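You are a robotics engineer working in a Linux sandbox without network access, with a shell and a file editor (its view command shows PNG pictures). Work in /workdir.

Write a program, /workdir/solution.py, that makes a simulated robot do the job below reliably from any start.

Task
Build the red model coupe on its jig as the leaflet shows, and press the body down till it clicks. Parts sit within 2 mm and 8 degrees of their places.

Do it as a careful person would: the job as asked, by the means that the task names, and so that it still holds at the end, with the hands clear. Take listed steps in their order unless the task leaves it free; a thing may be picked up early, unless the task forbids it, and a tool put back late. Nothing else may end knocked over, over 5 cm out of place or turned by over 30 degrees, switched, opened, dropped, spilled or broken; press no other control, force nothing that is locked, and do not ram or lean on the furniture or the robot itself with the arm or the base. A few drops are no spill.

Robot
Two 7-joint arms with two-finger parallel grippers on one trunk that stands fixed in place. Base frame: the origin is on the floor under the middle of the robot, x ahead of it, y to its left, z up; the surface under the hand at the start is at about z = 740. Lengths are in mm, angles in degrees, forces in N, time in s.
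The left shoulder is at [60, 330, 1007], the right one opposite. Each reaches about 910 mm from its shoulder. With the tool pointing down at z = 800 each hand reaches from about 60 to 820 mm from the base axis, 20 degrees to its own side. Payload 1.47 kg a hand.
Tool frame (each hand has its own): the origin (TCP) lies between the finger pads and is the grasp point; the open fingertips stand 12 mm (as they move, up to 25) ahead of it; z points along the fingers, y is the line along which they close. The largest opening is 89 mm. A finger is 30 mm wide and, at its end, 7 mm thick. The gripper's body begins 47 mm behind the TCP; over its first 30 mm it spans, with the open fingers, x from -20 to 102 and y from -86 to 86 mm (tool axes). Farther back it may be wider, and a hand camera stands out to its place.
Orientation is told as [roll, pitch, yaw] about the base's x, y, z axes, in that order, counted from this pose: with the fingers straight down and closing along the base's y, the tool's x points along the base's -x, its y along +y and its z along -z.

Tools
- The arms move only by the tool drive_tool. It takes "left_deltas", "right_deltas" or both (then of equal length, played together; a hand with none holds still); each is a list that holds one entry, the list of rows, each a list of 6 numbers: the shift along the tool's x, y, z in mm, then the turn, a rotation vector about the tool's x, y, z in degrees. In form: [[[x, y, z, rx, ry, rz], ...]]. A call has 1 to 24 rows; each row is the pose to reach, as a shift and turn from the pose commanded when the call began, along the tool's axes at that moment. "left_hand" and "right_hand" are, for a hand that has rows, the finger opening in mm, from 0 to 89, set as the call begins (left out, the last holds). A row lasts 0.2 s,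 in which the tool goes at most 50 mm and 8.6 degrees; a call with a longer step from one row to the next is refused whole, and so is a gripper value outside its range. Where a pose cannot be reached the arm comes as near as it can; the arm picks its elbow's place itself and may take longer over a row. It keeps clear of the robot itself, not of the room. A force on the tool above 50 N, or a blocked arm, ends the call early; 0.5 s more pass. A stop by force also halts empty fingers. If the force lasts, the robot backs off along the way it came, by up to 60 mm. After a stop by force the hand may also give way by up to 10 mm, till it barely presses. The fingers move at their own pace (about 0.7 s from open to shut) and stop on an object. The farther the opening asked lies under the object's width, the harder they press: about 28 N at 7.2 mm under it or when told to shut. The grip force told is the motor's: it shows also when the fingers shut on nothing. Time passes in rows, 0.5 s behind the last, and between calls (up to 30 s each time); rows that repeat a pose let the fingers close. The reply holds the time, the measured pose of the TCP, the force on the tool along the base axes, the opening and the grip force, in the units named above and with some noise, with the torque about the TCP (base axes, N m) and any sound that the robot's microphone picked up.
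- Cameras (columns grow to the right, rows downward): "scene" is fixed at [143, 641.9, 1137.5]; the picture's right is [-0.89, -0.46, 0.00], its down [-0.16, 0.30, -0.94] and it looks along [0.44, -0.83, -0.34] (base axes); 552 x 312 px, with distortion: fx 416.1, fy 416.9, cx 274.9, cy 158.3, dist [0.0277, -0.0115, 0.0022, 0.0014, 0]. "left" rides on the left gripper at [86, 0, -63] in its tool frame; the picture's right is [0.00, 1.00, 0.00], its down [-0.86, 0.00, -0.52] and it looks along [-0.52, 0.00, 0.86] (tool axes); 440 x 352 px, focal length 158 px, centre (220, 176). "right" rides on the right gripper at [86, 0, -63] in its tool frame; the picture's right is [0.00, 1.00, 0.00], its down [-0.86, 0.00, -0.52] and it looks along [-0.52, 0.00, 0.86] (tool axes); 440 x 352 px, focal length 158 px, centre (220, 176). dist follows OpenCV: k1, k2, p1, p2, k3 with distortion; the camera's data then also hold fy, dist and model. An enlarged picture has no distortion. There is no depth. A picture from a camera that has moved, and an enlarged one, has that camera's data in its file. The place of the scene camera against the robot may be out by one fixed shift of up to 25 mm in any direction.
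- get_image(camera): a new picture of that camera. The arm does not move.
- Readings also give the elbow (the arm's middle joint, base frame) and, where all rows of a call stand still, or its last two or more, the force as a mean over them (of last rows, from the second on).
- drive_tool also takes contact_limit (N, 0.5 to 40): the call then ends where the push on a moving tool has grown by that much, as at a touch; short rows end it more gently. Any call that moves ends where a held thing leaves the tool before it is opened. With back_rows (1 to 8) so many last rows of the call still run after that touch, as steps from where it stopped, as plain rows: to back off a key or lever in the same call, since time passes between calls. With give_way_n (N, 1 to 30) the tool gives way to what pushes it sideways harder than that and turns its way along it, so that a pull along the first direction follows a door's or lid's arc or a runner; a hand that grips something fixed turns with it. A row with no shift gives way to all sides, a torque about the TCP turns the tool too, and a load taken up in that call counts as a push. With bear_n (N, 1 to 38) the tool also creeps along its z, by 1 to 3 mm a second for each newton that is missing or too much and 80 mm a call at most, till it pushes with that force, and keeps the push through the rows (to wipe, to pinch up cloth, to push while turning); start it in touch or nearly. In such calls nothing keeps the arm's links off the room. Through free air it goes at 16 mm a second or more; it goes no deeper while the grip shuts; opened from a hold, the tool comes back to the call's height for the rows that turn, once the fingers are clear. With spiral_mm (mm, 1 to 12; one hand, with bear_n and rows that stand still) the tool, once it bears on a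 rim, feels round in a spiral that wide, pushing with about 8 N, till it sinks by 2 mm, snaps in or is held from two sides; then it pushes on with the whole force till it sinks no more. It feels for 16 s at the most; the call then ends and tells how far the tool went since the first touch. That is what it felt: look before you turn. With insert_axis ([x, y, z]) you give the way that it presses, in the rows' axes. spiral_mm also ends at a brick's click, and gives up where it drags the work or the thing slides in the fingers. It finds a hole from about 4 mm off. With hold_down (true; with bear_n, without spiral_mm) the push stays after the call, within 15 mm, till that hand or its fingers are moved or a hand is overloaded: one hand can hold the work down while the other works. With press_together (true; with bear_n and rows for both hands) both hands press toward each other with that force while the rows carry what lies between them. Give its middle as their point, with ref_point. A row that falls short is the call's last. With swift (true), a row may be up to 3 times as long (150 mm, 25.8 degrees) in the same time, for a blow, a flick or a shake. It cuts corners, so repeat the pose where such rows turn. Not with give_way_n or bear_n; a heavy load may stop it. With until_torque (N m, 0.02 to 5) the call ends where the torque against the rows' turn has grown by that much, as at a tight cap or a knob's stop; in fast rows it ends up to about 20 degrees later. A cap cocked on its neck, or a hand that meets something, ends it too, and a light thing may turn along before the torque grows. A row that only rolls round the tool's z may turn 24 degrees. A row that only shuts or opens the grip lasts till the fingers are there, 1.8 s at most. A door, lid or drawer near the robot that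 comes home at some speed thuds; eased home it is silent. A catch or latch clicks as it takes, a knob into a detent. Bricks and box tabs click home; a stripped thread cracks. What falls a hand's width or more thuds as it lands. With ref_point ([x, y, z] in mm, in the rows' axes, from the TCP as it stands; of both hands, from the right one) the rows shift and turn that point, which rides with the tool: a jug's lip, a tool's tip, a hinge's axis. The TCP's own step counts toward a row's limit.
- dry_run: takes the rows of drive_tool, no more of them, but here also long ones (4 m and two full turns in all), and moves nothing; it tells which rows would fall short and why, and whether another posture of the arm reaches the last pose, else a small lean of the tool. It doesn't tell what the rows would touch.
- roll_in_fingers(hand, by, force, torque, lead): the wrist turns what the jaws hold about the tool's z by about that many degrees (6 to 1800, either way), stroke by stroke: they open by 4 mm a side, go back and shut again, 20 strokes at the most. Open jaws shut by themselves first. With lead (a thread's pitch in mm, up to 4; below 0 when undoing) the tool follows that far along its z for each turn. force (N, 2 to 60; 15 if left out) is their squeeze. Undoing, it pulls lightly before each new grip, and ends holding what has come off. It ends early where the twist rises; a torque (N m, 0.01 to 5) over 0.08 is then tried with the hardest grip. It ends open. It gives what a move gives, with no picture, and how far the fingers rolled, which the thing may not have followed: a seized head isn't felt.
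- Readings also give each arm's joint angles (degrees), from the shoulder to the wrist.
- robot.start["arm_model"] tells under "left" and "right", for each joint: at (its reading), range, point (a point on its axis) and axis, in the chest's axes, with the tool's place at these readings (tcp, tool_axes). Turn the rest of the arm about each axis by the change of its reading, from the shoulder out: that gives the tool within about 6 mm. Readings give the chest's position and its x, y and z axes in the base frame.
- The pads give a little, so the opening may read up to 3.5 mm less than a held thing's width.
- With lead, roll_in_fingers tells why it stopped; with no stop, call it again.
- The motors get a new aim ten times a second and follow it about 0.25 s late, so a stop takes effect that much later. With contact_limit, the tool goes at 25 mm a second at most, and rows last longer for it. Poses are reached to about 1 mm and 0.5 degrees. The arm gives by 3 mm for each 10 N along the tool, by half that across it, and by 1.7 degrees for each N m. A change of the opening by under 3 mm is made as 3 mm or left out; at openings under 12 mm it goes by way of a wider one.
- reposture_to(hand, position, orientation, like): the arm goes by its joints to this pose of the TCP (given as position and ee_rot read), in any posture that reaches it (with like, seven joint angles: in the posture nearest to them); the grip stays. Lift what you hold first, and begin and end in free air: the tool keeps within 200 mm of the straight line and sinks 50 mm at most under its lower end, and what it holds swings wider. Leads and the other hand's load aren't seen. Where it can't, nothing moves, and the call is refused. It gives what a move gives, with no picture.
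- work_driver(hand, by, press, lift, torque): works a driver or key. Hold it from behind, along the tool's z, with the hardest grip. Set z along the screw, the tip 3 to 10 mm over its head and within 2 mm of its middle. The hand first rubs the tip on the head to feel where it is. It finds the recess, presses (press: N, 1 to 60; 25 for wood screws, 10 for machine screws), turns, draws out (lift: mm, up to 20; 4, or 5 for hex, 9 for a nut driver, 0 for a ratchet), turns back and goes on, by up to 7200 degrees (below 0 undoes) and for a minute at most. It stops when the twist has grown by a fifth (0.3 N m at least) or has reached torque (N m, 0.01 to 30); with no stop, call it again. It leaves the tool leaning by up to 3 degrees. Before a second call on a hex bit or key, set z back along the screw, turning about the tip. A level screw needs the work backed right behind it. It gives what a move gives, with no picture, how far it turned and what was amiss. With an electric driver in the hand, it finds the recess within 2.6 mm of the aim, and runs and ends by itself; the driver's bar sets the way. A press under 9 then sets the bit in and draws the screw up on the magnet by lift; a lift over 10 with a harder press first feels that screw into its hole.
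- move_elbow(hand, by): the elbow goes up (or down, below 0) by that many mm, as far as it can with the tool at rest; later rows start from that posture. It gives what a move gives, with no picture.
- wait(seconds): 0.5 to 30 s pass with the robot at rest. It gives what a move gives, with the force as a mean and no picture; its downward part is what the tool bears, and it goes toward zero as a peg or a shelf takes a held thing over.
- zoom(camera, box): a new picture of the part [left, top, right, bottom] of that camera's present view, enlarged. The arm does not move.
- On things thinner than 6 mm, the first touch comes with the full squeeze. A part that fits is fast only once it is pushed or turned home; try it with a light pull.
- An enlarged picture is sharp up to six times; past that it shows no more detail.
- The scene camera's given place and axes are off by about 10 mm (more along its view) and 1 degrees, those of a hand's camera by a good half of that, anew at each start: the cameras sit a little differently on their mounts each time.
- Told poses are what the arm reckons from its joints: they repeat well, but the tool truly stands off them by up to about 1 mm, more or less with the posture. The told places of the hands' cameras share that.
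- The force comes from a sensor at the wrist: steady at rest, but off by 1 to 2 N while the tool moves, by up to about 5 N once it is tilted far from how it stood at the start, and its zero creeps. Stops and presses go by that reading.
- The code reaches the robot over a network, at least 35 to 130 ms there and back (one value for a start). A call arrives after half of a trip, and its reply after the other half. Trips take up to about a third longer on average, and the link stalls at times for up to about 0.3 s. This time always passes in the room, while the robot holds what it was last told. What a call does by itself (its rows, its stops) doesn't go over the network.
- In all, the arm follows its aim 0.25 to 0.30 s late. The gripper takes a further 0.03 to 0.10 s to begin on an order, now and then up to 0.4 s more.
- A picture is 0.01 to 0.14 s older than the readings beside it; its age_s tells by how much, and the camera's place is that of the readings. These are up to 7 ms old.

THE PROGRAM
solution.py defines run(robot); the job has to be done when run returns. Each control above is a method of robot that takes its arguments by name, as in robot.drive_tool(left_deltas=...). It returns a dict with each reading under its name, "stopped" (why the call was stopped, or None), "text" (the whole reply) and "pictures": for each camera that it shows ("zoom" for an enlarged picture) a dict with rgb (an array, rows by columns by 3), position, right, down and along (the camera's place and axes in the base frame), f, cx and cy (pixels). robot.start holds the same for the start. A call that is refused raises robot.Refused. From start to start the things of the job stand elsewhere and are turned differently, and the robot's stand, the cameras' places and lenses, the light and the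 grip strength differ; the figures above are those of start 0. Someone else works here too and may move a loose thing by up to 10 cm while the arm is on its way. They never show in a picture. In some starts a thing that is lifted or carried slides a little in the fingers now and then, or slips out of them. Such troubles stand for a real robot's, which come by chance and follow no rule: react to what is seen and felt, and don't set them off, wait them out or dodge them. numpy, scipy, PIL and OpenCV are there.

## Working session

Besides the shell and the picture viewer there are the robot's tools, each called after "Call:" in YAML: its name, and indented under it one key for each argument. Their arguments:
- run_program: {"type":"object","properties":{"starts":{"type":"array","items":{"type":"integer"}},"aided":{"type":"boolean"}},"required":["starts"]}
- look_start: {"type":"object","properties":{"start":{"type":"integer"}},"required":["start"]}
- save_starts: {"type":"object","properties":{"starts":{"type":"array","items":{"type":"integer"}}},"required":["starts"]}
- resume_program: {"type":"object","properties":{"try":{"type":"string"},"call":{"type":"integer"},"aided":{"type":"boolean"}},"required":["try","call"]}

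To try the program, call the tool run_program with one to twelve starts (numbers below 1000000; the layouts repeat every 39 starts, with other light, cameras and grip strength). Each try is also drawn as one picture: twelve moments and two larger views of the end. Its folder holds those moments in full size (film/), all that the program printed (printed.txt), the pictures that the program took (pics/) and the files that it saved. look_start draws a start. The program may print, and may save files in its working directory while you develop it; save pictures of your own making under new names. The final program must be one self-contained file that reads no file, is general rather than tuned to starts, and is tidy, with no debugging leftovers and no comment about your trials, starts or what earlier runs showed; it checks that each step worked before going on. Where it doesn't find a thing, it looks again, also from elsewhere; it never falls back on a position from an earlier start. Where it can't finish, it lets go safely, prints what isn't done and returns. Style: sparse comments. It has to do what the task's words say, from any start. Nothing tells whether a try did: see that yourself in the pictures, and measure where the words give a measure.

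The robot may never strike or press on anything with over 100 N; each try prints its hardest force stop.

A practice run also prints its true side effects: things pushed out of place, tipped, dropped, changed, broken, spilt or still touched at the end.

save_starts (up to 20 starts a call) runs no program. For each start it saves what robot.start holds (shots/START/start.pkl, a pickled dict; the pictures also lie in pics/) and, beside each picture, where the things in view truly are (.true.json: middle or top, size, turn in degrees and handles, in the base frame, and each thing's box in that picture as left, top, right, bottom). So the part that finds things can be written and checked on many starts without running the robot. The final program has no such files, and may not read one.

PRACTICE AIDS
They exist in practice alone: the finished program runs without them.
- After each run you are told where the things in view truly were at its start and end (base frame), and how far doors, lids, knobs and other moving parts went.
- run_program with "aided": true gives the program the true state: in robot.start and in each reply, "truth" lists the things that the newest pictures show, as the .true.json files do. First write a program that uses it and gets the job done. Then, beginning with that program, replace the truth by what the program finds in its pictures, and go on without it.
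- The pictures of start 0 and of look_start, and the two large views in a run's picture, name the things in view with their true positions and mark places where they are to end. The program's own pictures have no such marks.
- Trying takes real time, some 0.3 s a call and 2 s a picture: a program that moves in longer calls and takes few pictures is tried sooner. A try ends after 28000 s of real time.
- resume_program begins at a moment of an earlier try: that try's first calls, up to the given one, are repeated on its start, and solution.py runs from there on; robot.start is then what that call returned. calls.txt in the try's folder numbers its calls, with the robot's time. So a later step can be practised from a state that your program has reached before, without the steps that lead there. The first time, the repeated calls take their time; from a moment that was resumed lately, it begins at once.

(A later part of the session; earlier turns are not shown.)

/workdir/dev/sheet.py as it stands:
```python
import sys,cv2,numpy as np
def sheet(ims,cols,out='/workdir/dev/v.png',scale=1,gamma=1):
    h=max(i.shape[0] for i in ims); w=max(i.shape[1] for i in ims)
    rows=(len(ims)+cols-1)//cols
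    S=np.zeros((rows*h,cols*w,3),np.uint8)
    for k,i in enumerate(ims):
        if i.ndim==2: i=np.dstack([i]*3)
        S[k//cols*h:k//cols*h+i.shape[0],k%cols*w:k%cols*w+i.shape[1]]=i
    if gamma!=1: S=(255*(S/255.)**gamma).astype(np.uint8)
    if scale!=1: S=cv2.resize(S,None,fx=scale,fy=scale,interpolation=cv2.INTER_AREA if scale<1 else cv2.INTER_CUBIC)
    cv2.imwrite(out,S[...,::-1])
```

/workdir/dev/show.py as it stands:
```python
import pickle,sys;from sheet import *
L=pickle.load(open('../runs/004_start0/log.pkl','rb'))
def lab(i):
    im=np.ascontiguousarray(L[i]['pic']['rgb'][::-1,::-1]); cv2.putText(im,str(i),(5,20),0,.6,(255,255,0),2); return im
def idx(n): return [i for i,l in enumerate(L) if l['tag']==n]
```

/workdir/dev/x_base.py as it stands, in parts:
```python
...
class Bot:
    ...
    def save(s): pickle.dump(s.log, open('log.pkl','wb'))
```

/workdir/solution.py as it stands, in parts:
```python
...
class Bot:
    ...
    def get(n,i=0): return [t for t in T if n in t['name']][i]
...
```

View /workdir/dev/v.png

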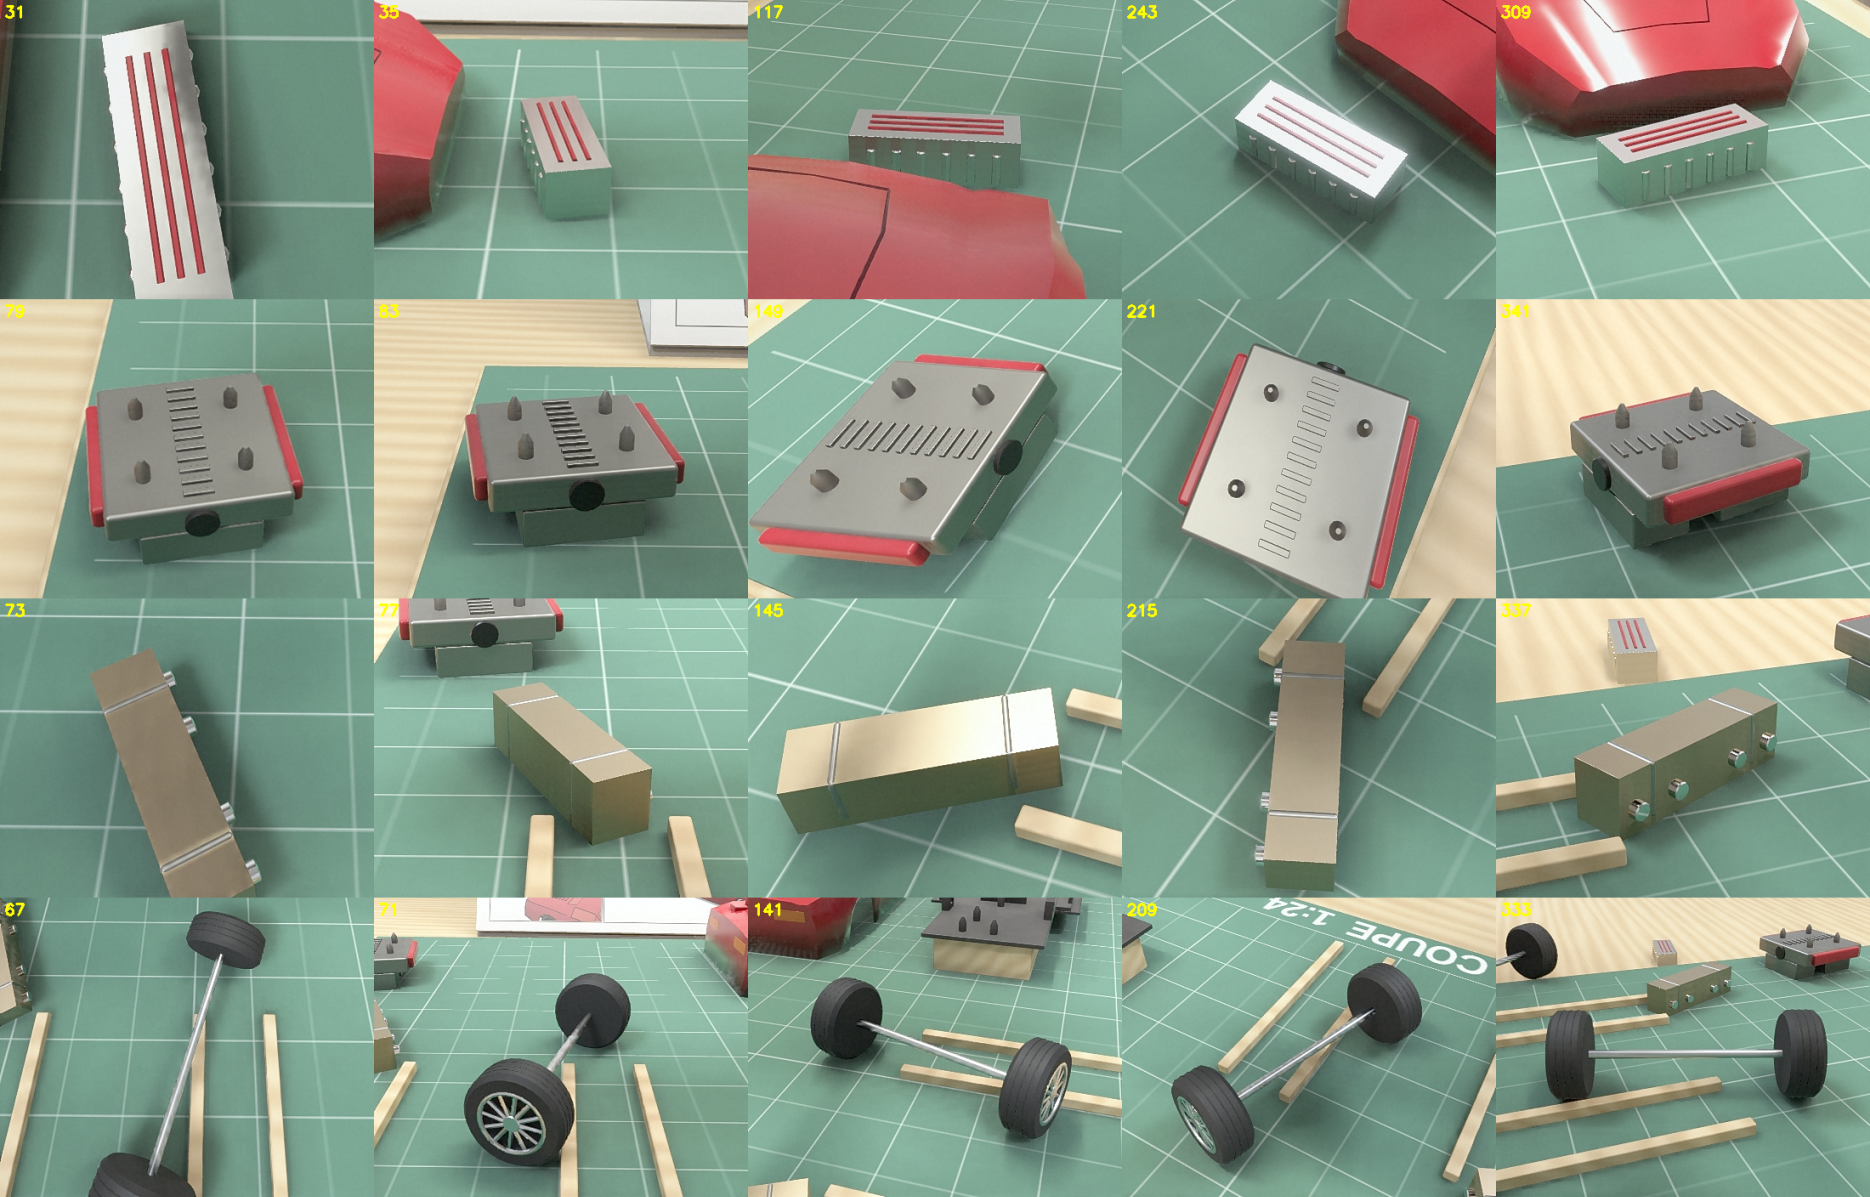

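View /workdir/dev/v2.png

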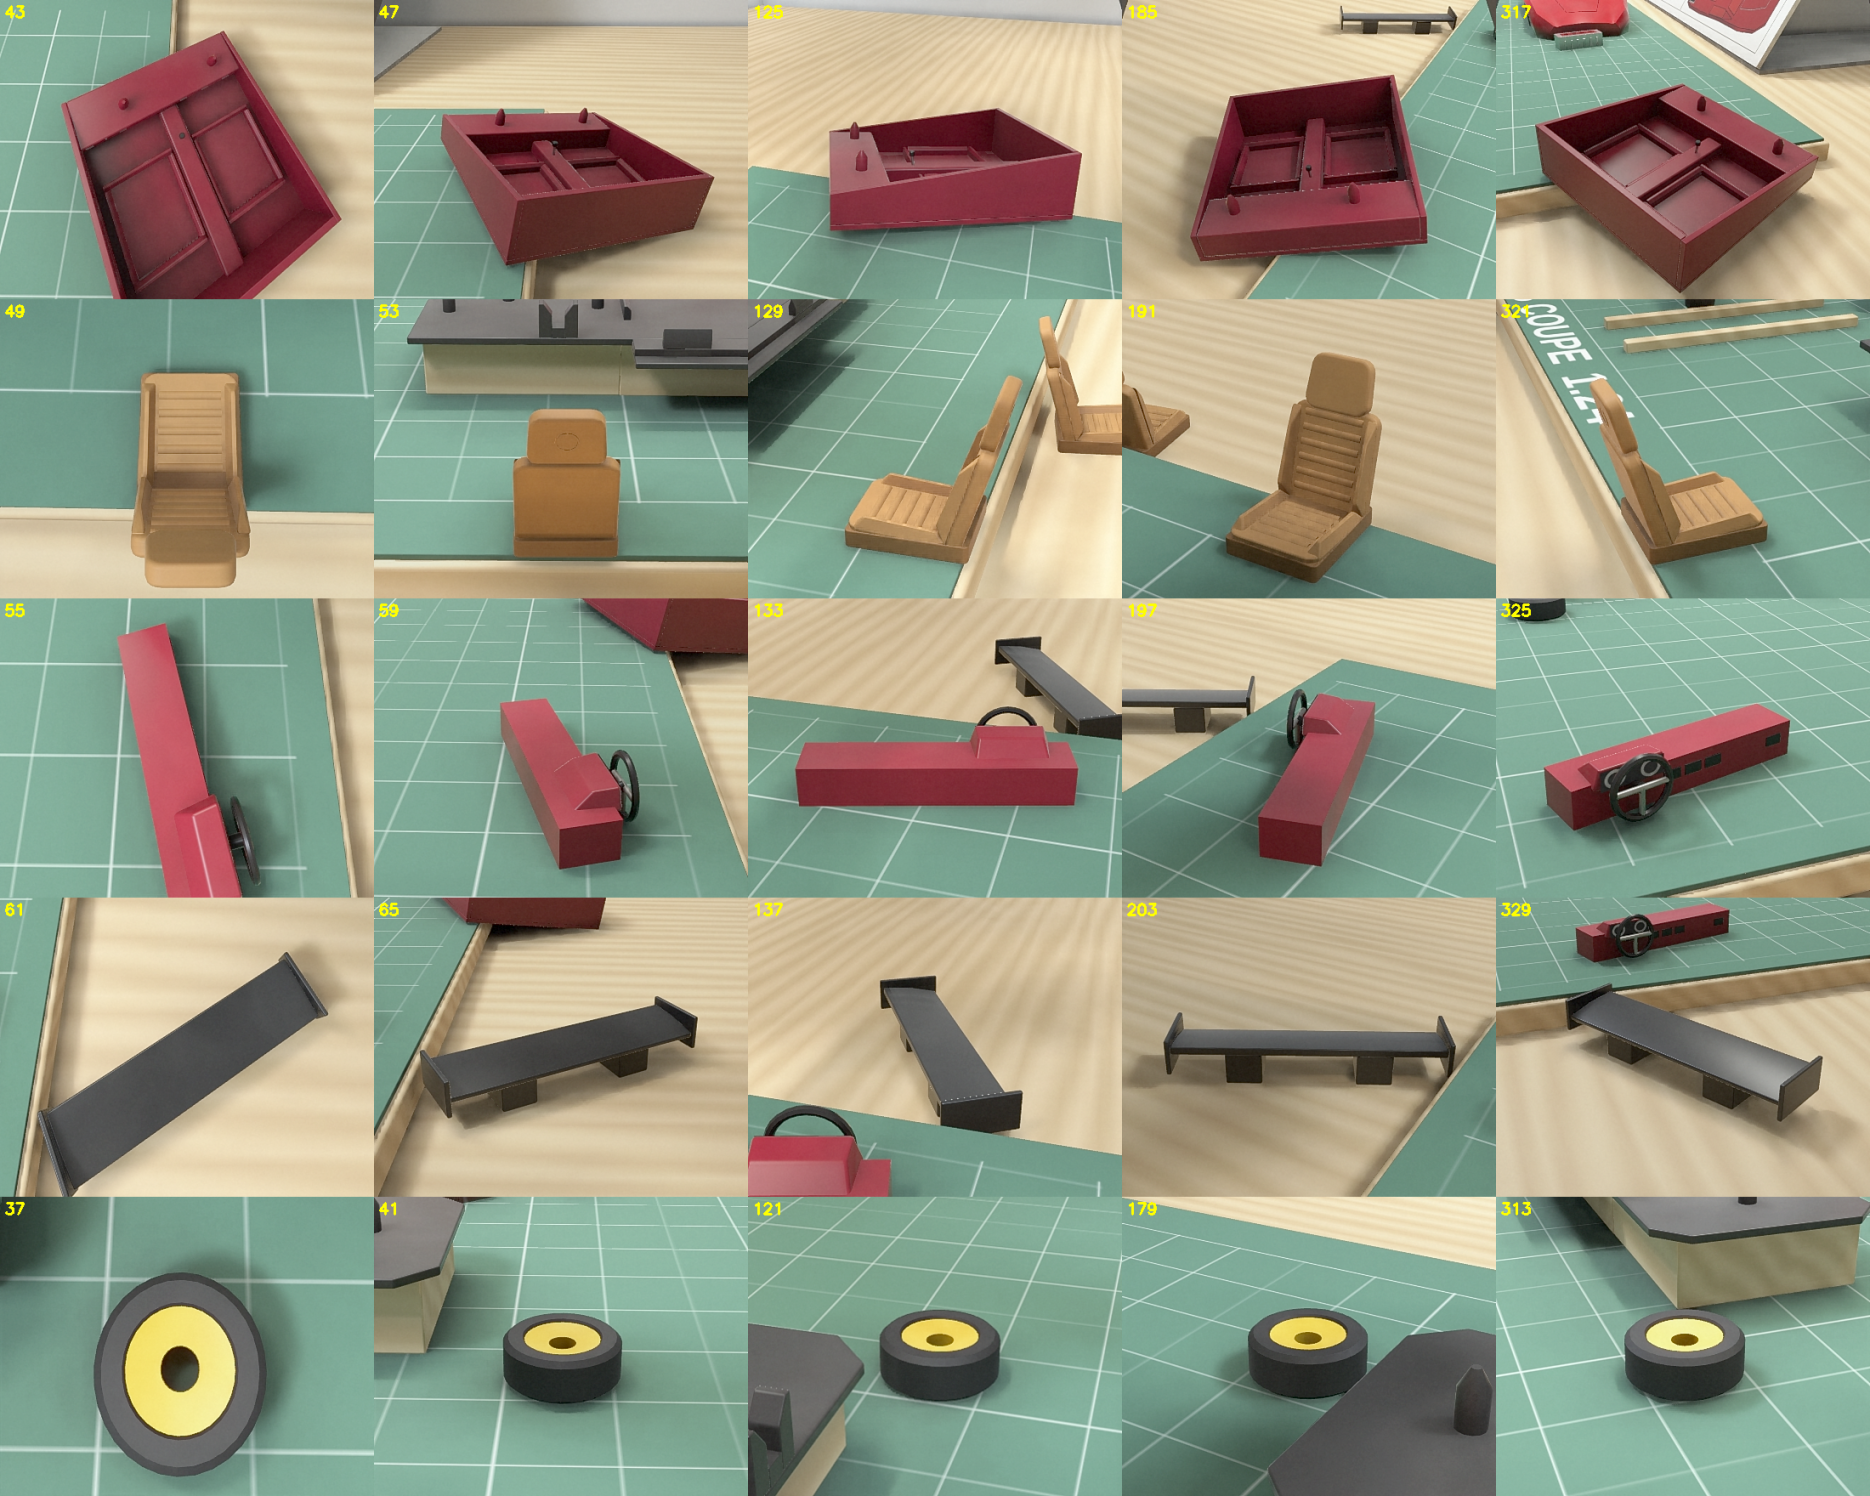

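```bash
cd /workdir/dev; python3 -c "
import pickle
for s in range(0,20,2):
    st=pickle.load(open(f'../shots/{s}/start.pkl','rb'))
    print(s,[(h,p['rgb'].shape,p['f'],p['cx'],p['cy'],p.get('dist')) for h,p in st['pictures'].items() if h!='scene'])
L=pickle.load(open('../runs/004_start0/log.pkl','rb'))
for i in (0,1,2): print({k:v for k,v in L[i]['pic'].items() if k!='rgb'})
import numpy as np,cv2
from sheet import *
def ortho(p,x0,x1,y0,y1,z,s):
    X,Y=np.meshgrid(np.arange(x1,x0,-s),np.arange(y1,y0,-s),indexing='ij')
    Q=(np.dstack([X,Y,X*0+z])-p['position'])@np.array([p['right'],p['down'],p['along']]).T
    return cv2.remap(p['rgb'],(p['cx']-.5+p['f']*Q[...,0]/Q[...,2]).astype('f4'),(p['cy']-.5+p['f']*Q[...,1]/Q[...,2]).astype('f4'),cv2.INTER_CUBIC)
from show import *
B=idx('body')
sheet([lab(0),lab(5),lab(10),lab(66)]+[lab(i) for i in (B[0],B[3],B[4],B[7],B[8],B[9],B[11],B[20],B[23],B[28],B[-4],B[-3])],4,gamma=.7)
"
```

```text
0 [('right', (352, 440, 3), 158.2, 220.0, 176.0, None), ('left', (352, 440, 3), 158.2, 220.0, 176.0, None)]
2 [('right', (352, 440, 3), 158.2, 220.0, 176.0, None), ('left', (352, 440, 3), 158.2, 220.0, 176.0, None)]
4 [('right', (352, 440, 3), 158.2, 220.0, 176.0, None), ('left', (352, 440, 3), 158.2, 220.0, 176.0, None)]
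6 [('right', (352, 440, 3), 158.2, 220.0, 176.0, None), ('left', (352, 440, 3), 158.2, 220.0, 176.0, None)]
8 [('right', (352, 440, 3), 158.2, 220.0, 176.0, None), ('left', (352, 440, 3), 158.2, 220.0, 176.0, None)]
10 [('right', (352, 440, 3), 158.2, 220.0, 176.0, None), ('left', (352, 440, 3), 158.2, 220.0, 176.0, None)]
12 [('right', (352, 440, 3), 158.2, 220.0, 176.0, None), ('left', (352, 440, 3), 158.2, 220.0, 176.0, None)]
14 [('right', (352, 440, 3), 158.2, 220.0, 176.0, None), ('left', (352, 440, 3), 158.2, 220.0, 176.0, None)]
16 [('right', (352, 440, 3), 158.2, 220.0, 176.0, None), ('left', (352, 440, 3), 158.2, 220.0, 176.0, None)]
18 [('right', (352, 440, 3), 158.2, 220.0, 176.0, None), ('left', (352, 440, 3), 158.2, 220.0, 176.0, None)]
{'position': array([580.2, -95.1, 938.9]), 'right': array([ 4.e-04,  1.e+00, -4.e-04]), 'down': array([ 8.554e-01, -2.000e-04,  5.180e-01]), 'along': array([ 5.180e-01, -6.000e-04, -8.554e-01]), 'f': 158.2, 'cx': 220.0, 'cy': 176.0, 'age_s': 0.024}
{'position': array([580.1, -95.2, 939.1]), 'right': array([3.e-04, 1.e+00, 5.e-04]), 'down': array([ 8.548e-01, -6.000e-04,  5.190e-01]), 'along': array([ 5.190e-01,  2.000e-04, -8.548e-01]), 'f': 270.8, 'cx': 222.6, 'cy': 301.3, 'age_s': 0.014}
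{'position': array([580.1, -94.9, 939.6]), 'right': array([2.0e-04, 1.0e+00, 1.2e-03]), 'down': array([ 8.542e-01, -8.000e-04,  5.200e-01]), 'along': array([ 0.52  ,  0.001 , -0.8542]), 'f': 615.9, 'cx': 486.7, 'cy': 549.8, 'age_s': 0.013}
```

View /workdir/dev/v.png

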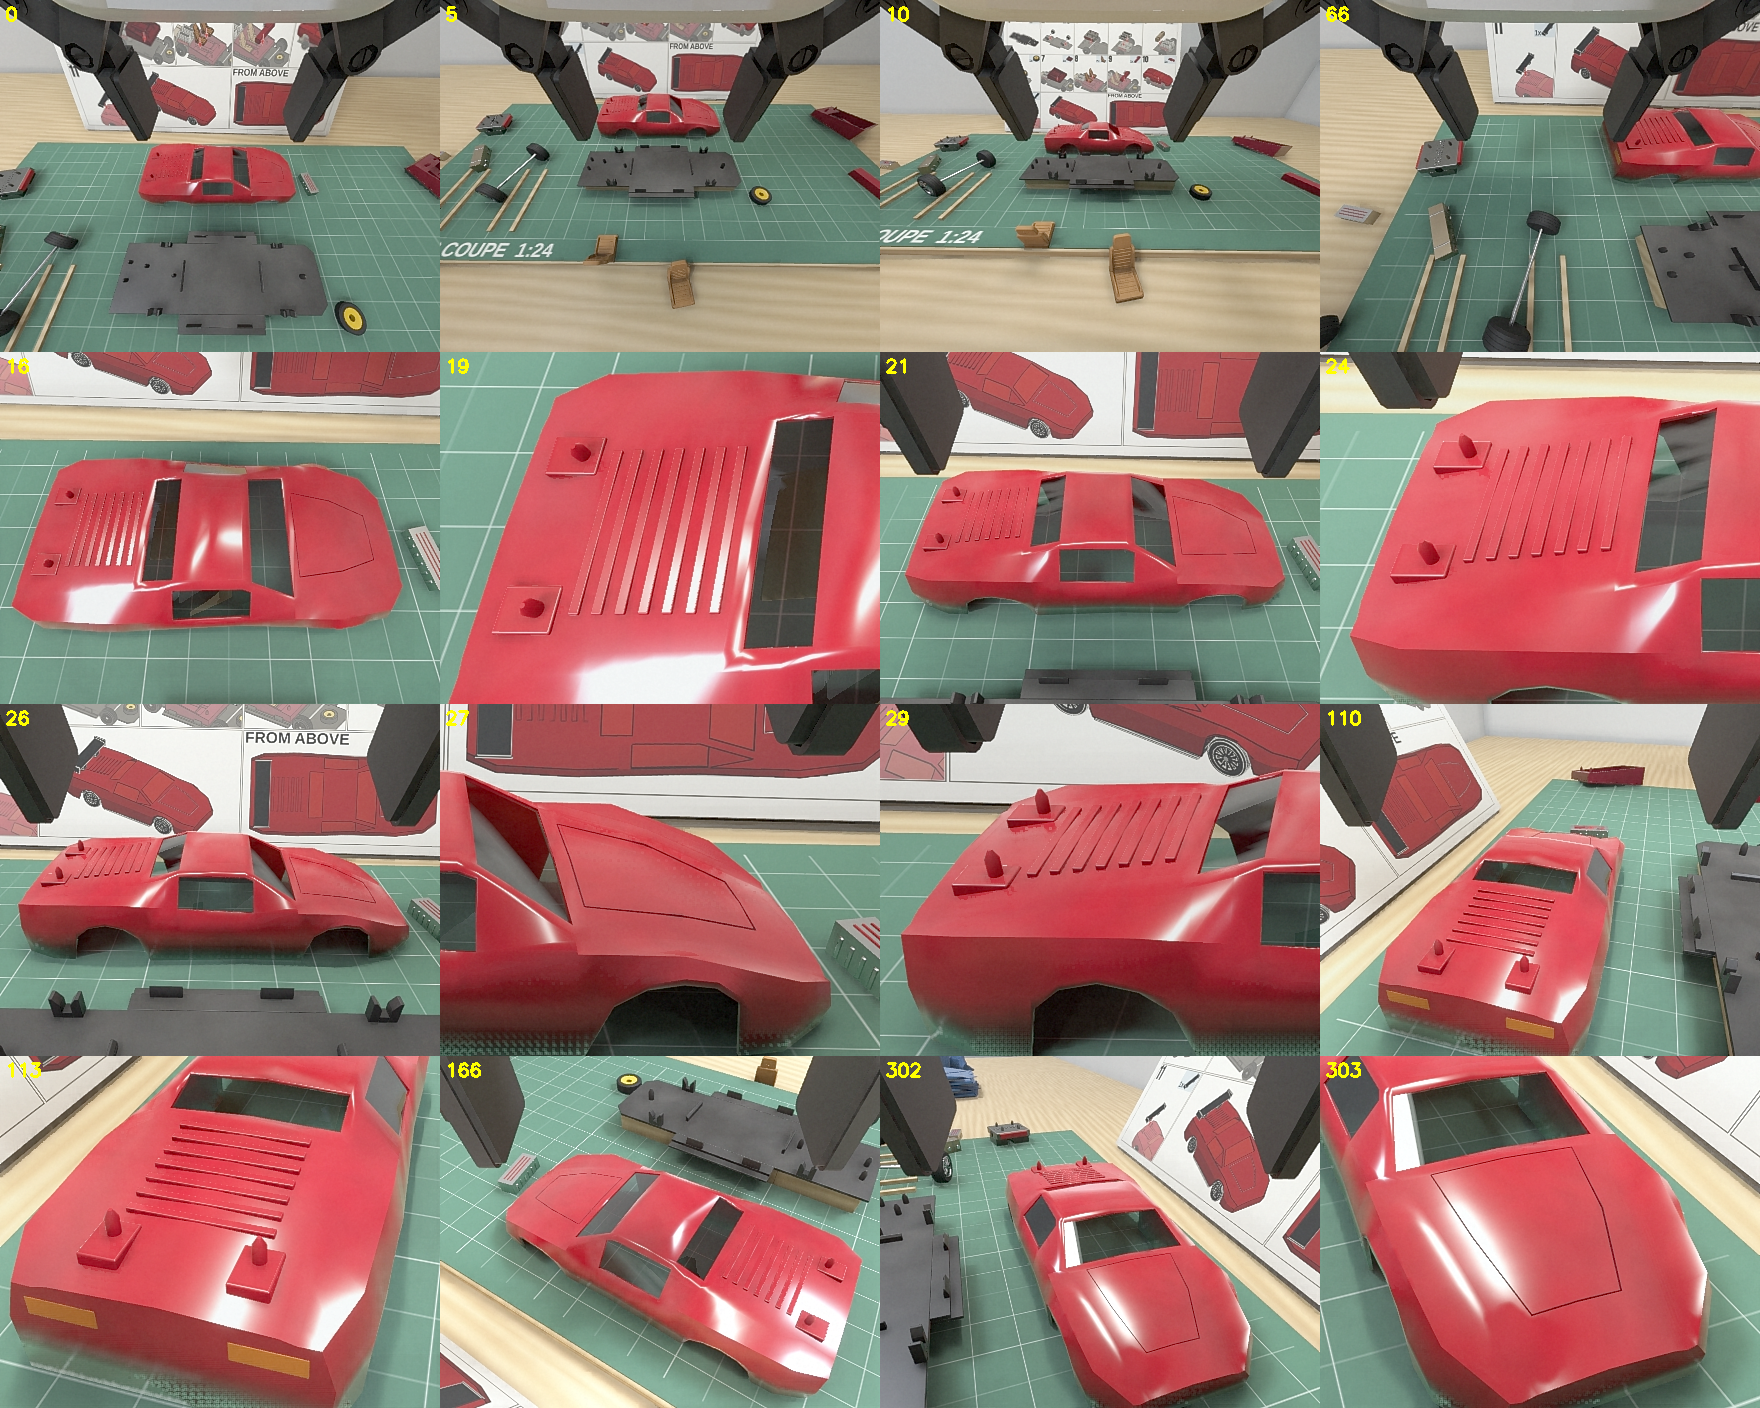

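```bash
cd /workdir/dev; cat > cal0.py <<'EOF'
import pickle,numpy as np,cv2
from scipy.spatial.transform import Rotation as Rot
from scipy.optimize import least_squares
from scipy.ndimage import map_coordinates
from sheet import *
L=pickle.load(open('../runs/004_start0/log.pkl','rb'))
def told(p):
    T=np.eye(4); T[:3,:3]=Rot.from_matrix(np.array([p['right'],p['down'],p['along']]).T).as_matrix(); T[:3,3]=p['position']; return T
def tf(x):
    T=np.eye(4); T[:3,:3]=Rot.from_rotvec(x[3:6],degrees=True).as_matrix(); T[:3,3]=x[:3]; return T
def proj(p,C,P):
    Q=(P-C[:3,3])@C[:3,:3]
    return np.stack([p['cx']-.5+p['f']*Q[...,0]/Q[...,2],p['cy']-.5+p['f']*Q[...,1]/Q[...,2]],-1),Q[...,2]
if __name__=='__main__':
  obs=[]
  for l in L:
    p=l['pic']; uv,z=proj(p,told(p),np.array([550,-210,758.]))
    if z<50 or z>300 or not(20<uv[0]<420 and 20<uv[1]<332): continue
    im=p['rgb'].astype(float); m=((im[...,2]<.45*im[...,1])&(im[...,1]>.72*im[...,0])&(im[...,0]>90)).astype('u1')
    yy,xx=np.nonzero(m); k=np.hypot(xx-uv[0],yy-uv[1])<p['f']*22/z
    if k.sum()<20: continue
    h=cv2.convexHull(np.c_[xx[k],yy[k]].astype('f4')); M=cv2.moments(h)
    if M['m00']>10: obs.append((p,np.array([M['m10'],M['m01']])/M['m00']))
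  f=lambda x:np.concatenate([(proj(p,told(p)@tf(x),x[6:])[0]-u)*158/p['f'] for p,u in obs])
  r=least_squares(f,np.r_[np.zeros(6),550,-210,758],loss='cauchy',f_scale=.5)
  print(len(obs),r.x.round(2),np.median(abs(r.fun)))
  np.save('m0.npy',r.x[:6])
  s=.5
  X,Y=np.meshgrid(np.arange(780,460,-s),np.arange(220,-410,-s),indexing='ij'); P=np.dstack([X,Y,X*0+750])
  acc=np.zeros(X.shape+(3,)); W=np.zeros(X.shape)
  for l in L:
    if l['tag']!='full': continue
    p=l['pic']; uv,z=proj(p,told(p)@tf(r.x),P)
    w=((z>30)&(uv[...,0]>0)&(uv[...,0]<439)&(uv[...,1]>0)&(uv[...,1]<205))*(100/np.maximum(z,30))**3
    acc+=w[...,None]*cv2.remap(p['rgb'],uv[...,0].astype('f4'),uv[...,1].astype('f4'),cv2.INTER_CUBIC); W+=w
  o=(acc/np.maximum(W,1e-9)[...,None]).astype('u1'); sheet([o],1)
  from scipy.signal import find_peaks
  g=o[...,0].astype(float)
  a=np.median(g[:,850:1100],1); print(X[find_peaks(a,prominence=3)[0],0]-620)
  a=np.median(g[60:560],0); print(Y[0,find_peaks(a,prominence=3)[0]]+95)
EOF
python3 cal0.py
```

```text
61 [-4.5000e-01  8.5000e-01  1.1100e+00 -5.6000e-01  2.2000e-01 -5.6000e-01
  5.5054e+02 -2.1085e+02  7.5859e+02] 0.25285703848535357
[ 149.   118.5   99.5   79.5   60.    40.    20.     0.   -19.5  -39.
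  -59.   -78.5  -98.5 -118.  -139.  -158.5]
[ 303.   293.   271.5  252.   245.   232.   225.5  212.   193.   173.
  152.5  133.   112.5   93.    84.5   80.    73.    53.5   33.5   13.5
   -5.5  -26.5  -46.   -66.   -85.5 -105.5 -125.5 -145.  -165.5 -184.5
 -204.5 -224.  -245.  -264.5 -284.5 -295. ]
```

View /workdir/dev/v.png

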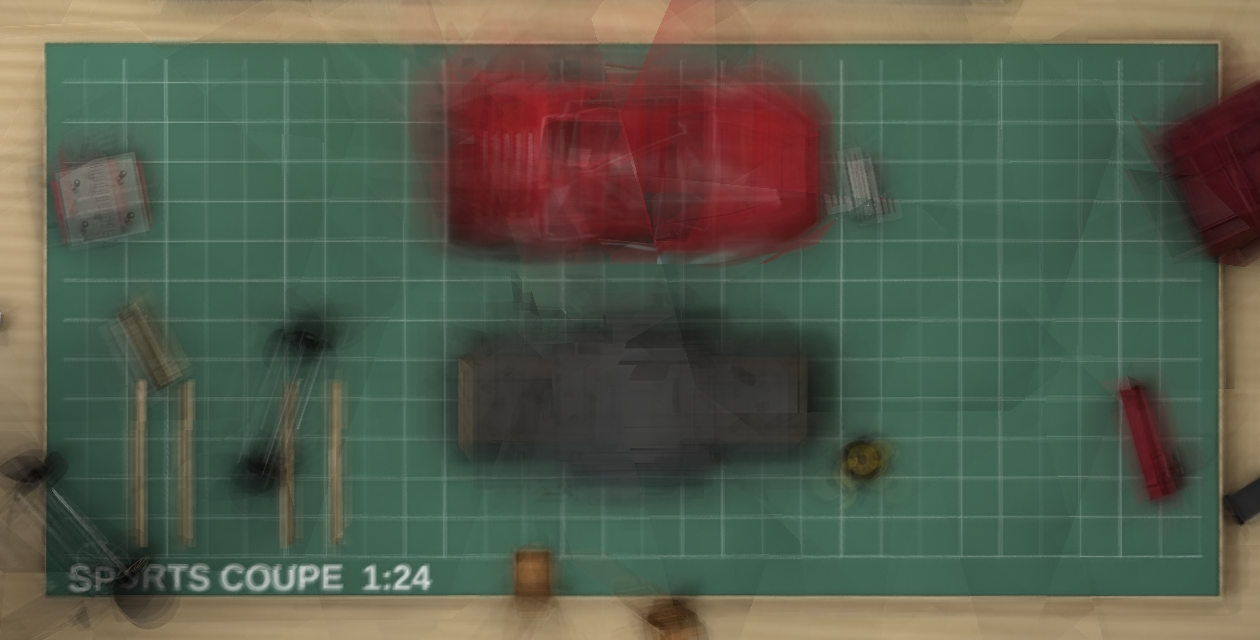

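```bash
cd /workdir/dev; cat > cal1.py <<'EOF'
from cal0 import *
m=np.load('m0.npy')
gx=-118.3+19.72*np.arange(13); gy=-284.3+19.87*np.arange(29)
ids=[];S=[];N=[]
for i in range(13):
    for t in gy[:-1]:
        for d in (6,13): ids.append(i); S.append([620,t+d-95,750]); N.append([1,0,0])
for j in range(29):
    for t in gx[:-1]:
        for d in (6,13): ids.append(13+j); S.append([620+t+d,-95,750]); N.append([0,1,0])
ids=np.array(ids);S=np.array(S,float);N=np.array(N,float);Tn=N[:,[1,0,2]]
g=np.r_[gx,gy]
def match(p,C,g,rad):
    P=S+N*g[ids,None]; uv,z=proj(p,C,P)
    k=np.nonzero((z>30)&(z<330)&(uv[:,0]>6)&(uv[:,0]<433)&(uv[:,1]>6)&(uv[:,1]<345))[0]
    uv=uv[k]; t=proj(p,C,P[k]+Tn[k])[0]-uv; sc=np.linalg.norm(t,axis=1); t/=sc[:,None]; n=t[:,::-1]*[1,-1]
    ppm=abs(((proj(p,C,P[k]+N[k])[0]-uv)*n).sum(1))
    if 'g' not in p: p['g']=np.log(p['rgb'].astype('f4')+8)
    o=np.linspace(-1,1,41)[None]*np.maximum(rad*ppm,1.5)[:,None]
    def smp(o,ch): return sum(map_coordinates(p['g'][...,ch],[uv[:,1,None]+n[:,1,None]*o+a*t[:,1,None],uv[:,0,None]+n[:,0,None]*o+a*t[:,0,None]],order=1,mode='nearest') for a in(-2,-1,0,1,2))/5
    w=np.maximum(.9*ppm,1.8)[:,None]
    R=(smp(o-w/4,0)+smp(o,0)+smp(o+w/4,0))/3-np.maximum(smp(o-w,0),smp(o+w,0))
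    b=R.argmax(1); r=np.arange(len(b)); wt=np.maximum(R-.5*R.max(1)[:,None],0)+1e-9; off=(o*wt).sum(1)/wt.sum(1)
    green=np.minimum(smp(off[:,None]-w,1)-smp(off[:,None]-w,0),smp(off[:,None]+w,1)-smp(off[:,None]+w,0))[:,0]
    ok=(R[r,b]>.1)&(b>2)&(b<38)&(green>.2)&(ppm>.3)
    return k[ok],n[ok],(uv+n*off[:,None])[ok]
def groups(L):
    G=[]
    for i,l in enumerate(L):
        if l['tag']=='full': G.append([])
        G[-1].append(i)
    return G
def refine(L,grp,m,g,d,rad):
    M=[(L[i]['pic'],told(L[i]['pic'])@tf(m)) for i in grp]
    M=[(p,C,match(p,C@tf(d),g,rad)) for p,C in M]
    def f(x): return np.concatenate([((proj(p,C@tf(x),S[k]+N[k]*g[ids[k],None])[0]-u)*n).sum(1)/np.sqrt(p['f']/158) for p,C,(k,n,u) in M]+[x*[.15,.15,.15,1,1,1]])
    r=least_squares(f,d,loss='cauchy',f_scale=.3)
    return r,M
if __name__=='__main__':
  G=groups(L); D=np.zeros((len(G),6))
  for it,rad in enumerate((3,2,1.2,1,1)):
    num=np.zeros(42);den=np.zeros(42)+1e-3; res=[]
    for gi,grp in enumerate(G):
        r,M=refine(L,grp,m,g,D[gi],rad); D[gi]=r.x; res.append(np.median(abs(r.fun)))
        for p,C,(k,n,u) in M:
            P=S[k]+N[k]*g[ids[k],None]; a=proj(p,C@tf(r.x),P)[0]; J=((proj(p,C@tf(r.x),P+N[k])[0]-a)*n).sum(1); e=((u-a)*n).sum(1); w=1/(1+(e/.4)**2)
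            np.add.at(num,ids[k],w*J*e); np.add.at(den,ids[k],w*J*J)
    g=g+num/den; dm=D.mean(0); m=m+dm; D-=dm
    print(it,np.median(res).round(3),m.round(2),D.std(0).round(2))
  print(g.round(2))
  C={i:told(L[i]['pic'])@tf(m)@tf(D[gi]) for gi,grp in enumerate(G) for i in grp}
  pickle.dump((C,m,g),open('cams4.pkl','wb'))
  # error of the point at the TCP, in base axes
  for gi in range(0,len(G),6):
    i=G[gi][0]; q=np.array([0,41,98,1.]); print(i,L[i]['pose'][0].round(),(C[i]@q-told(L[i]['pic'])@tf(m)@q)[:3].round(2),D[gi,3:].round(2))
EOF
python3 cal1.py
```

```text
0 0.088 [-0.16 -0.22  1.42 -0.69  0.16 -0.55] [0.4  0.35 0.36 0.08 0.07 0.06]
1 0.074 [-0.15 -0.23  1.43 -0.7   0.15 -0.55] [0.39 0.33 0.36 0.07 0.07 0.06]
2 0.071 [-0.15 -0.23  1.44 -0.7   0.15 -0.55] [0.39 0.32 0.36 0.07 0.07 0.06]
3 0.07 [-0.15 -0.23  1.44 -0.7   0.15 -0.55] [0.39 0.32 0.36 0.07 0.07 0.06]
4 0.07 [-0.15 -0.23  1.45 -0.7   0.15 -0.55] [0.39 0.32 0.36 0.07 0.07 0.06]
[-118.27  -98.58  -78.84  -59.13  -39.41  -19.7     0.     19.77   39.46
   59.19   78.89   98.6   118.32 -284.14 -264.66 -244.57 -224.59 -205.15
 -184.94 -165.07 -145.07 -125.49 -105.49  -85.41  -65.96  -45.96  -25.87
   -6.01   13.58   33.67   53.66   73.14   93.26  113.13  133.02  152.77
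  172.63  192.81  212.27  232.24  252.32  272.03]
0 [667. -94. 877.] [ 0.09 -0.19  0.12] [-0.09 -0.12 -0.07]
30 [ 771. -208.  817.] [0.16 0.53 0.43] [-0.12 -0.01 -0.07]
42 [ 779. -401.  820.] [-0.14 -0.17  0.32] [-0.1  -0.22 -0.18]
54 [ 646. -355.  819.] [-0.12  0.22  0.24] [0.   0.02 0.04]
66 [662.  70. 826.] [-0.32  0.38 -0.06] [-0.2  -0.15 -0.08]
78 [661. 159. 848.] [-0.39  0.72 -0.16] [-0.06 -0.04 -0.08]
99 [ 714. -177.  877.] [-0.09 -0.09 -0.14] [-0.04 -0.04 -0.02]
120 [ 543. -184.  817.] [-0.9   0.51  0.34] [-0.    0.12 -0.  ]
132 [ 552. -330.  819.] [-0.64  0.29  0.12] [-0.03  0.04 -0.02]
144 [580. 110. 842.] [-0.45  0.33 -0.1 ] [-0.1   0.01  0.01]
165 [712. -84. 862.] [-0.34  0.26 -0.2 ] [-0.    0.06  0.05]
180 [ 620. -440.  822.] [-0.58 -0.08 -0.3 ] [-0.05  0.02  0.05]
192 [ 485. -398.  820.] [-0.47  0.    0.12] [ 0.03 -0.04  0.01]
204 [504.  36. 825.] [-0.41  0.25 -0.11] [0.07 0.16 0.11]
216 [603. 129. 822.] [-0.36  0.08 -0.44] [-0.1   0.07  0.04]
237 [ 714. -116.  861.] [-0.11  0.13 -0.42] [0.08 0.03 0.04]
252 [485. -43. 832.] [-0.06 -0.08  0.13] [0.   0.02 0.06]
264 [573.  81. 831.] [-0.4   0.54 -0.39] [ 0.05 -0.    0.03]
276 [609. -14. 875.] [-0.39 -0.11 -0.24] [-0.09 -0.15 -0.08]
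306 [ 685. -208.  822.] [-0.3   0.08 -0.28] [ 0.07 -0.07 -0.05]
318 [493. -40. 836.] [-0.11  0.2  -0.1 ] [ 0.01 -0.06 -0.05]
330 [578.  84. 832.] [-0.08  0.46 -0.1 ] [ 0.03 -0.06 -0.05]
```

```bash
mkdir -p /workdir/src; cd /workdir/src; cat > a_geom.py <<'EOF'
"""Builds the model coupe: finds each part by fitting its shape to the hand cameras' pictures, then fits it."""
import itertools

import cv2
import numpy as np
from scipy.spatial import ConvexHull
from scipy.spatial.transform import Rotation

# ---------------------------------------------------------------- geometry (mm, degrees, 4 x 4 poses)

inv = np.linalg.inv
norm = np.linalg.norm
UP = np.array([0.0, 0.0, 1.0])


def shift(x=0.0, y=0.0, z=0.0):
    pose = np.eye(4)
    pose[:3, 3] = x, y, z
    return pose


def twist(step):
    """The pose of a shift and a rotation vector."""
    pose = shift(*step[:3])
    pose[:3, :3] = cv2.Rodrigues(np.radians(np.asarray(step[3:6], float)))[0]
    return pose


def untwist(pose):
    return np.r_[pose[:3, 3], Rotation.from_matrix(pose[:3, :3]).as_rotvec(degrees=True)]


def turn(x=0.0, y=0.0, z=0.0):
    return twist([0, 0, 0, x, y, z])


def nudge(pose, step):
    """The pose shifted along, and turned on the spot about, the outer axes."""
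    moved = turn(*step[3:6]) @ pose
    moved[:3, 3] = pose[:3, 3] + step[:3]
    return moved


def apply(pose, points):
    return np.asarray(points, float) @ pose[:3, :3].T + pose[:3, 3]


def unit(v):
    return v / np.maximum(norm(v, axis=-1, keepdims=True), 1e-9)


def angle(a, b):
    return float(np.degrees(np.arccos(np.clip(unit(a) @ unit(b), -1, 1))))


def heading(v):
    return float(np.degrees(np.arctan2(v[1], v[0])))


def box(x0, x1, y0, y1, z0, z1):
    return np.array(list(itertools.product((x0, x1), (y0, y1), (z0, z1))), float)


def both_sides(points):
    """The points with their mirror images across y = 0."""
    return np.vstack([points, np.multiply(points, [1, -1, 1])])


def lathe(axis, centre, profile, facets=24):
    """A round solid; the profile holds (place along the axis, radius) pairs."""
    a = np.arange(facets) * 2 * np.pi / facets
    points = np.vstack([np.c_[np.full(facets, h), r * np.cos(a), r * np.sin(a)] for h, r in profile])
    return np.roll(points, "xyz".index(axis), axis=1) + centre


class Shape:
    """Convex solids as (corners, paint), and outlines drawn on them as (corners, normal), sampled for fitting."""

    def __init__(self, solids, outlines=(), step=1.2):
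        self.solids = [np.asarray(corners, float) for corners, _ in solids]
        self.corners = np.vstack(self.solids + [corners for corners, _ in outlines])
        low, high = self.corners.min(0), self.corners.max(0)
        self.middle = (low + high) / 2
        self.radius = norm(self.corners - self.middle, axis=1).max()
        hulls = [ConvexHull(corners) for corners in self.solids]
        planes = [np.unique(hull.equations.round(5), axis=0) for hull in hulls]
        self.planes = np.vstack(planes).astype(np.float32)
        self.first_plane = np.cumsum([0] + [len(p) for p in planes[:-1]])
        paints = [paint for _, paint in solids]
        self._sample_edges(hulls, paints, outlines, step)
        self._sample_skin(hulls, paints, 1.5 * step)

    def _sample_edges(self, hulls, paints, outlines, step):
        edges, base = [], 0
        for hull, paint in zip(hulls, paints):
            normals = hull.equations[:, :3]
            for i, k in itertools.product(range(len(normals)), range(3)):
                j = hull.neighbors[i, k]
                if paint and i < j and normals[i] @ normals[j] < 0.99999:
                    a, b = np.delete(hull.simplices[i], k) + base
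                    edges.append((a, b, normals[i], normals[j], normals[i] @ normals[j] < 0.6))
            base += len(hull.points)
        for corners, normal in outlines:
            n, normal = len(corners), unit(np.array(normal, float))
            edges += [(base + i, base + (i + 1) % n, normal, normal, True) for i in range(n if n > 2 else 1)]
            base += n
        a, b, left, right, sharp = (np.array(column) for column in zip(*edges))
        length = norm(self.corners[b] - self.corners[a], axis=1)
        counts = np.floor(length / step + 0.5).astype(int)
        edge = np.repeat(np.arange(len(counts)), counts)
        share = np.concatenate([(np.arange(n) + 0.5) / n for n in counts])[:, None]
        points = self.corners[a[edge]] * (1 - share) + self.corners[b[edge]] * share
        bare = self.distance(points + 0.1 * unit(left + right)[edge]) > 0.02
        edge = edge[bare]
        self.ends, self.share = (a[edge], b[edge]), share[bare]  #DEV
        self.points = points[bare]
        self.tangents = unit(self.corners[b[edge]] - self.corners[a[edge]])
        self.left, self.right, self.sharp = left[edge], right[edge], sharp[edge]

    def _sample_skin(self, hulls, paints, step):
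        triangles = np.vstack([hull.points[hull.simplices] for hull in hulls])
        normals = np.vstack([hull.equations[:, :3] for hull in hulls])
        paint = np.concatenate([[p or "any"] * len(hull.simplices) for hull, p in zip(hulls, paints)])
        area = np.cumsum(norm(np.cross(triangles[:, 1] - triangles[:, 0], triangles[:, 2] - triangles[:, 0]), axis=1)) / 2
        face = np.searchsorted(area, np.arange(0, area[-1], step ** 2))
        rng = np.random.default_rng(0)
        face = rng.permutation(face)
        points = np.einsum("nk,nkd->nd", rng.dirichlet([1, 1, 1], len(face)), triangles[face])
        bare = self.distance(points + 0.05 * normals[face]) > 0.02
        self.skin, self.normals, self.paint = points[bare], normals[face][bare], paint[face][bare]

    def distance(self, points):
        """How far the points lie outside, at least; below zero inside."""
        heights = np.asarray(points, np.float32) @ self.planes[:, :3].T + self.planes[:, 3]
        return np.maximum.reduceat(heights, self.first_plane, axis=1).min(1)

    def hides(self, points, eye, margin=-0.03):
        """Which of the points have this shape between them and the eye."""
        near = np.asarray(points, np.float32) @ self.planes[:, :3].T + self.planes[:, 3] - margin
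        far = (self.planes[:, :3] @ eye + self.planes[:, 3] - margin).astype(np.float32)
        cut = near / np.where(near == far, 1e-9, near - far)
        enters = np.maximum.reduceat(np.where(near > 0, np.where(far > 0, 2, cut), 0), self.first_plane, axis=1)
        leaves = np.minimum.reduceat(np.where((near <= 0) & (far > 0), cut, 1), self.first_plane, axis=1)
        return (enters < leaves).any(1)

    def edges_seen(self, eye, most=400):
        sight = unit(eye - self.points)
        a, b = (sight * self.left).sum(1), (sight * self.right).sum(1)
        seen = np.flatnonzero(np.where(self.sharp, np.maximum(a, b) > 0.12, a * b < 0))
        if len(seen) > most:
            seen = seen[np.linspace(0, len(seen) - 1, most).astype(int)]
        return seen[~self.hides(self.points[seen], eye)]

    def skin_seen(self, eye, most=200):
        facing = (unit(eye - self.skin) * self.normals).sum(1)
        seen = np.flatnonzero(facing > 0.15 + 0.8 * (np.arange(len(facing)) % 8) / 8)[:most]
        return seen[~self.hides(self.skin[seen], eye)]
EOF
cd ../dev; cat > ortho.py <<'EOF'
import sys; sys.path.insert(0,'/workdir/src')
from a_geom import *
import pickle
from cal0 import L,proj
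from sheet import sheet
C,m,g=pickle.load(open('cams4.pkl','rb'))
def idx(n): return [i for i,l in enumerate(L) if l['tag']==n]
def ortho(i,T,ax,level,u,v,s,gamma=.6,tick=5):
    # ax: e.g. 'xy' -> picture right = x, up = y
    U,V=np.meshgrid(np.arange(u[0],u[1],1/s),np.arange(v[1],v[0],-1/s))
    P=np.full(U.shape+(3,),float(level)); P[...,'xyz'.index(ax[0])]=U; P[...,'xyz'.index(ax[1])]=V
    o=0;W=1e-9
    for k in np.atleast_1d(i):
        p=L[k]['pic']; uv,z=proj(p,C[k],apply(T,P))
        w=np.clip(np.minimum(np.minimum(uv[...,0],439-uv[...,0]),np.minimum(uv[...,1],351-uv[...,1])),0,9)[...,None]
        o=o+w*cv2.remap(p['rgb'],uv[...,0].astype('f4'),uv[...,1].astype('f4'),cv2.INTER_CUBIC); W=W+w
    o=(255*(o/W/255)**gamma).astype('u1')
    for a in range(int(np.ceil(u[0]/tick))*tick,int(u[1]),tick):
        for b in range(int(np.ceil(v[0]/tick))*tick,int(v[1]),tick):
            cv2.circle(o,(int(round((a-u[0])*s)),int(round((v[1]-b)*s))),1,(0,255,255) if a%(2*tick)==0 and b%(2*tick)==0 else (0,0,255),-1)
        if a%(2*tick)==0: cv2.putText(o,str(a),(int((a-u[0])*s)-8,12),0,.4,(255,255,0),1)
    for b in range(int(np.ceil(v[0]/tick/2))*tick*2,int(v[1]),tick*2): cv2.putText(o,str(b),(0,int((v[1]-b)*s)+4),0,.4,(255,255,0),1)
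    return o
def best(n,T,d):
    I=idx(n); return max(I,key=lambda i:unit(apply(inv(T),C[i][:3,3]))@unit(np.array(d,float)))
EOF
python3 -c "
from ortho import *
T=shift(580,-95,767.5)@turn(z=-90)
a=ortho([2,3,4],T,'xy',0,(-96,96),(-42,42),9)
b=ortho([12,13,14],T,'xz',-27,(-96,96),(-19,14),9)
c=ortho([12,13,14],T,'xz',0,(-96,96),(-4,14),9)
sheet([np.vstack([a,b,c])],1)
"
```

```text
(no output)
```

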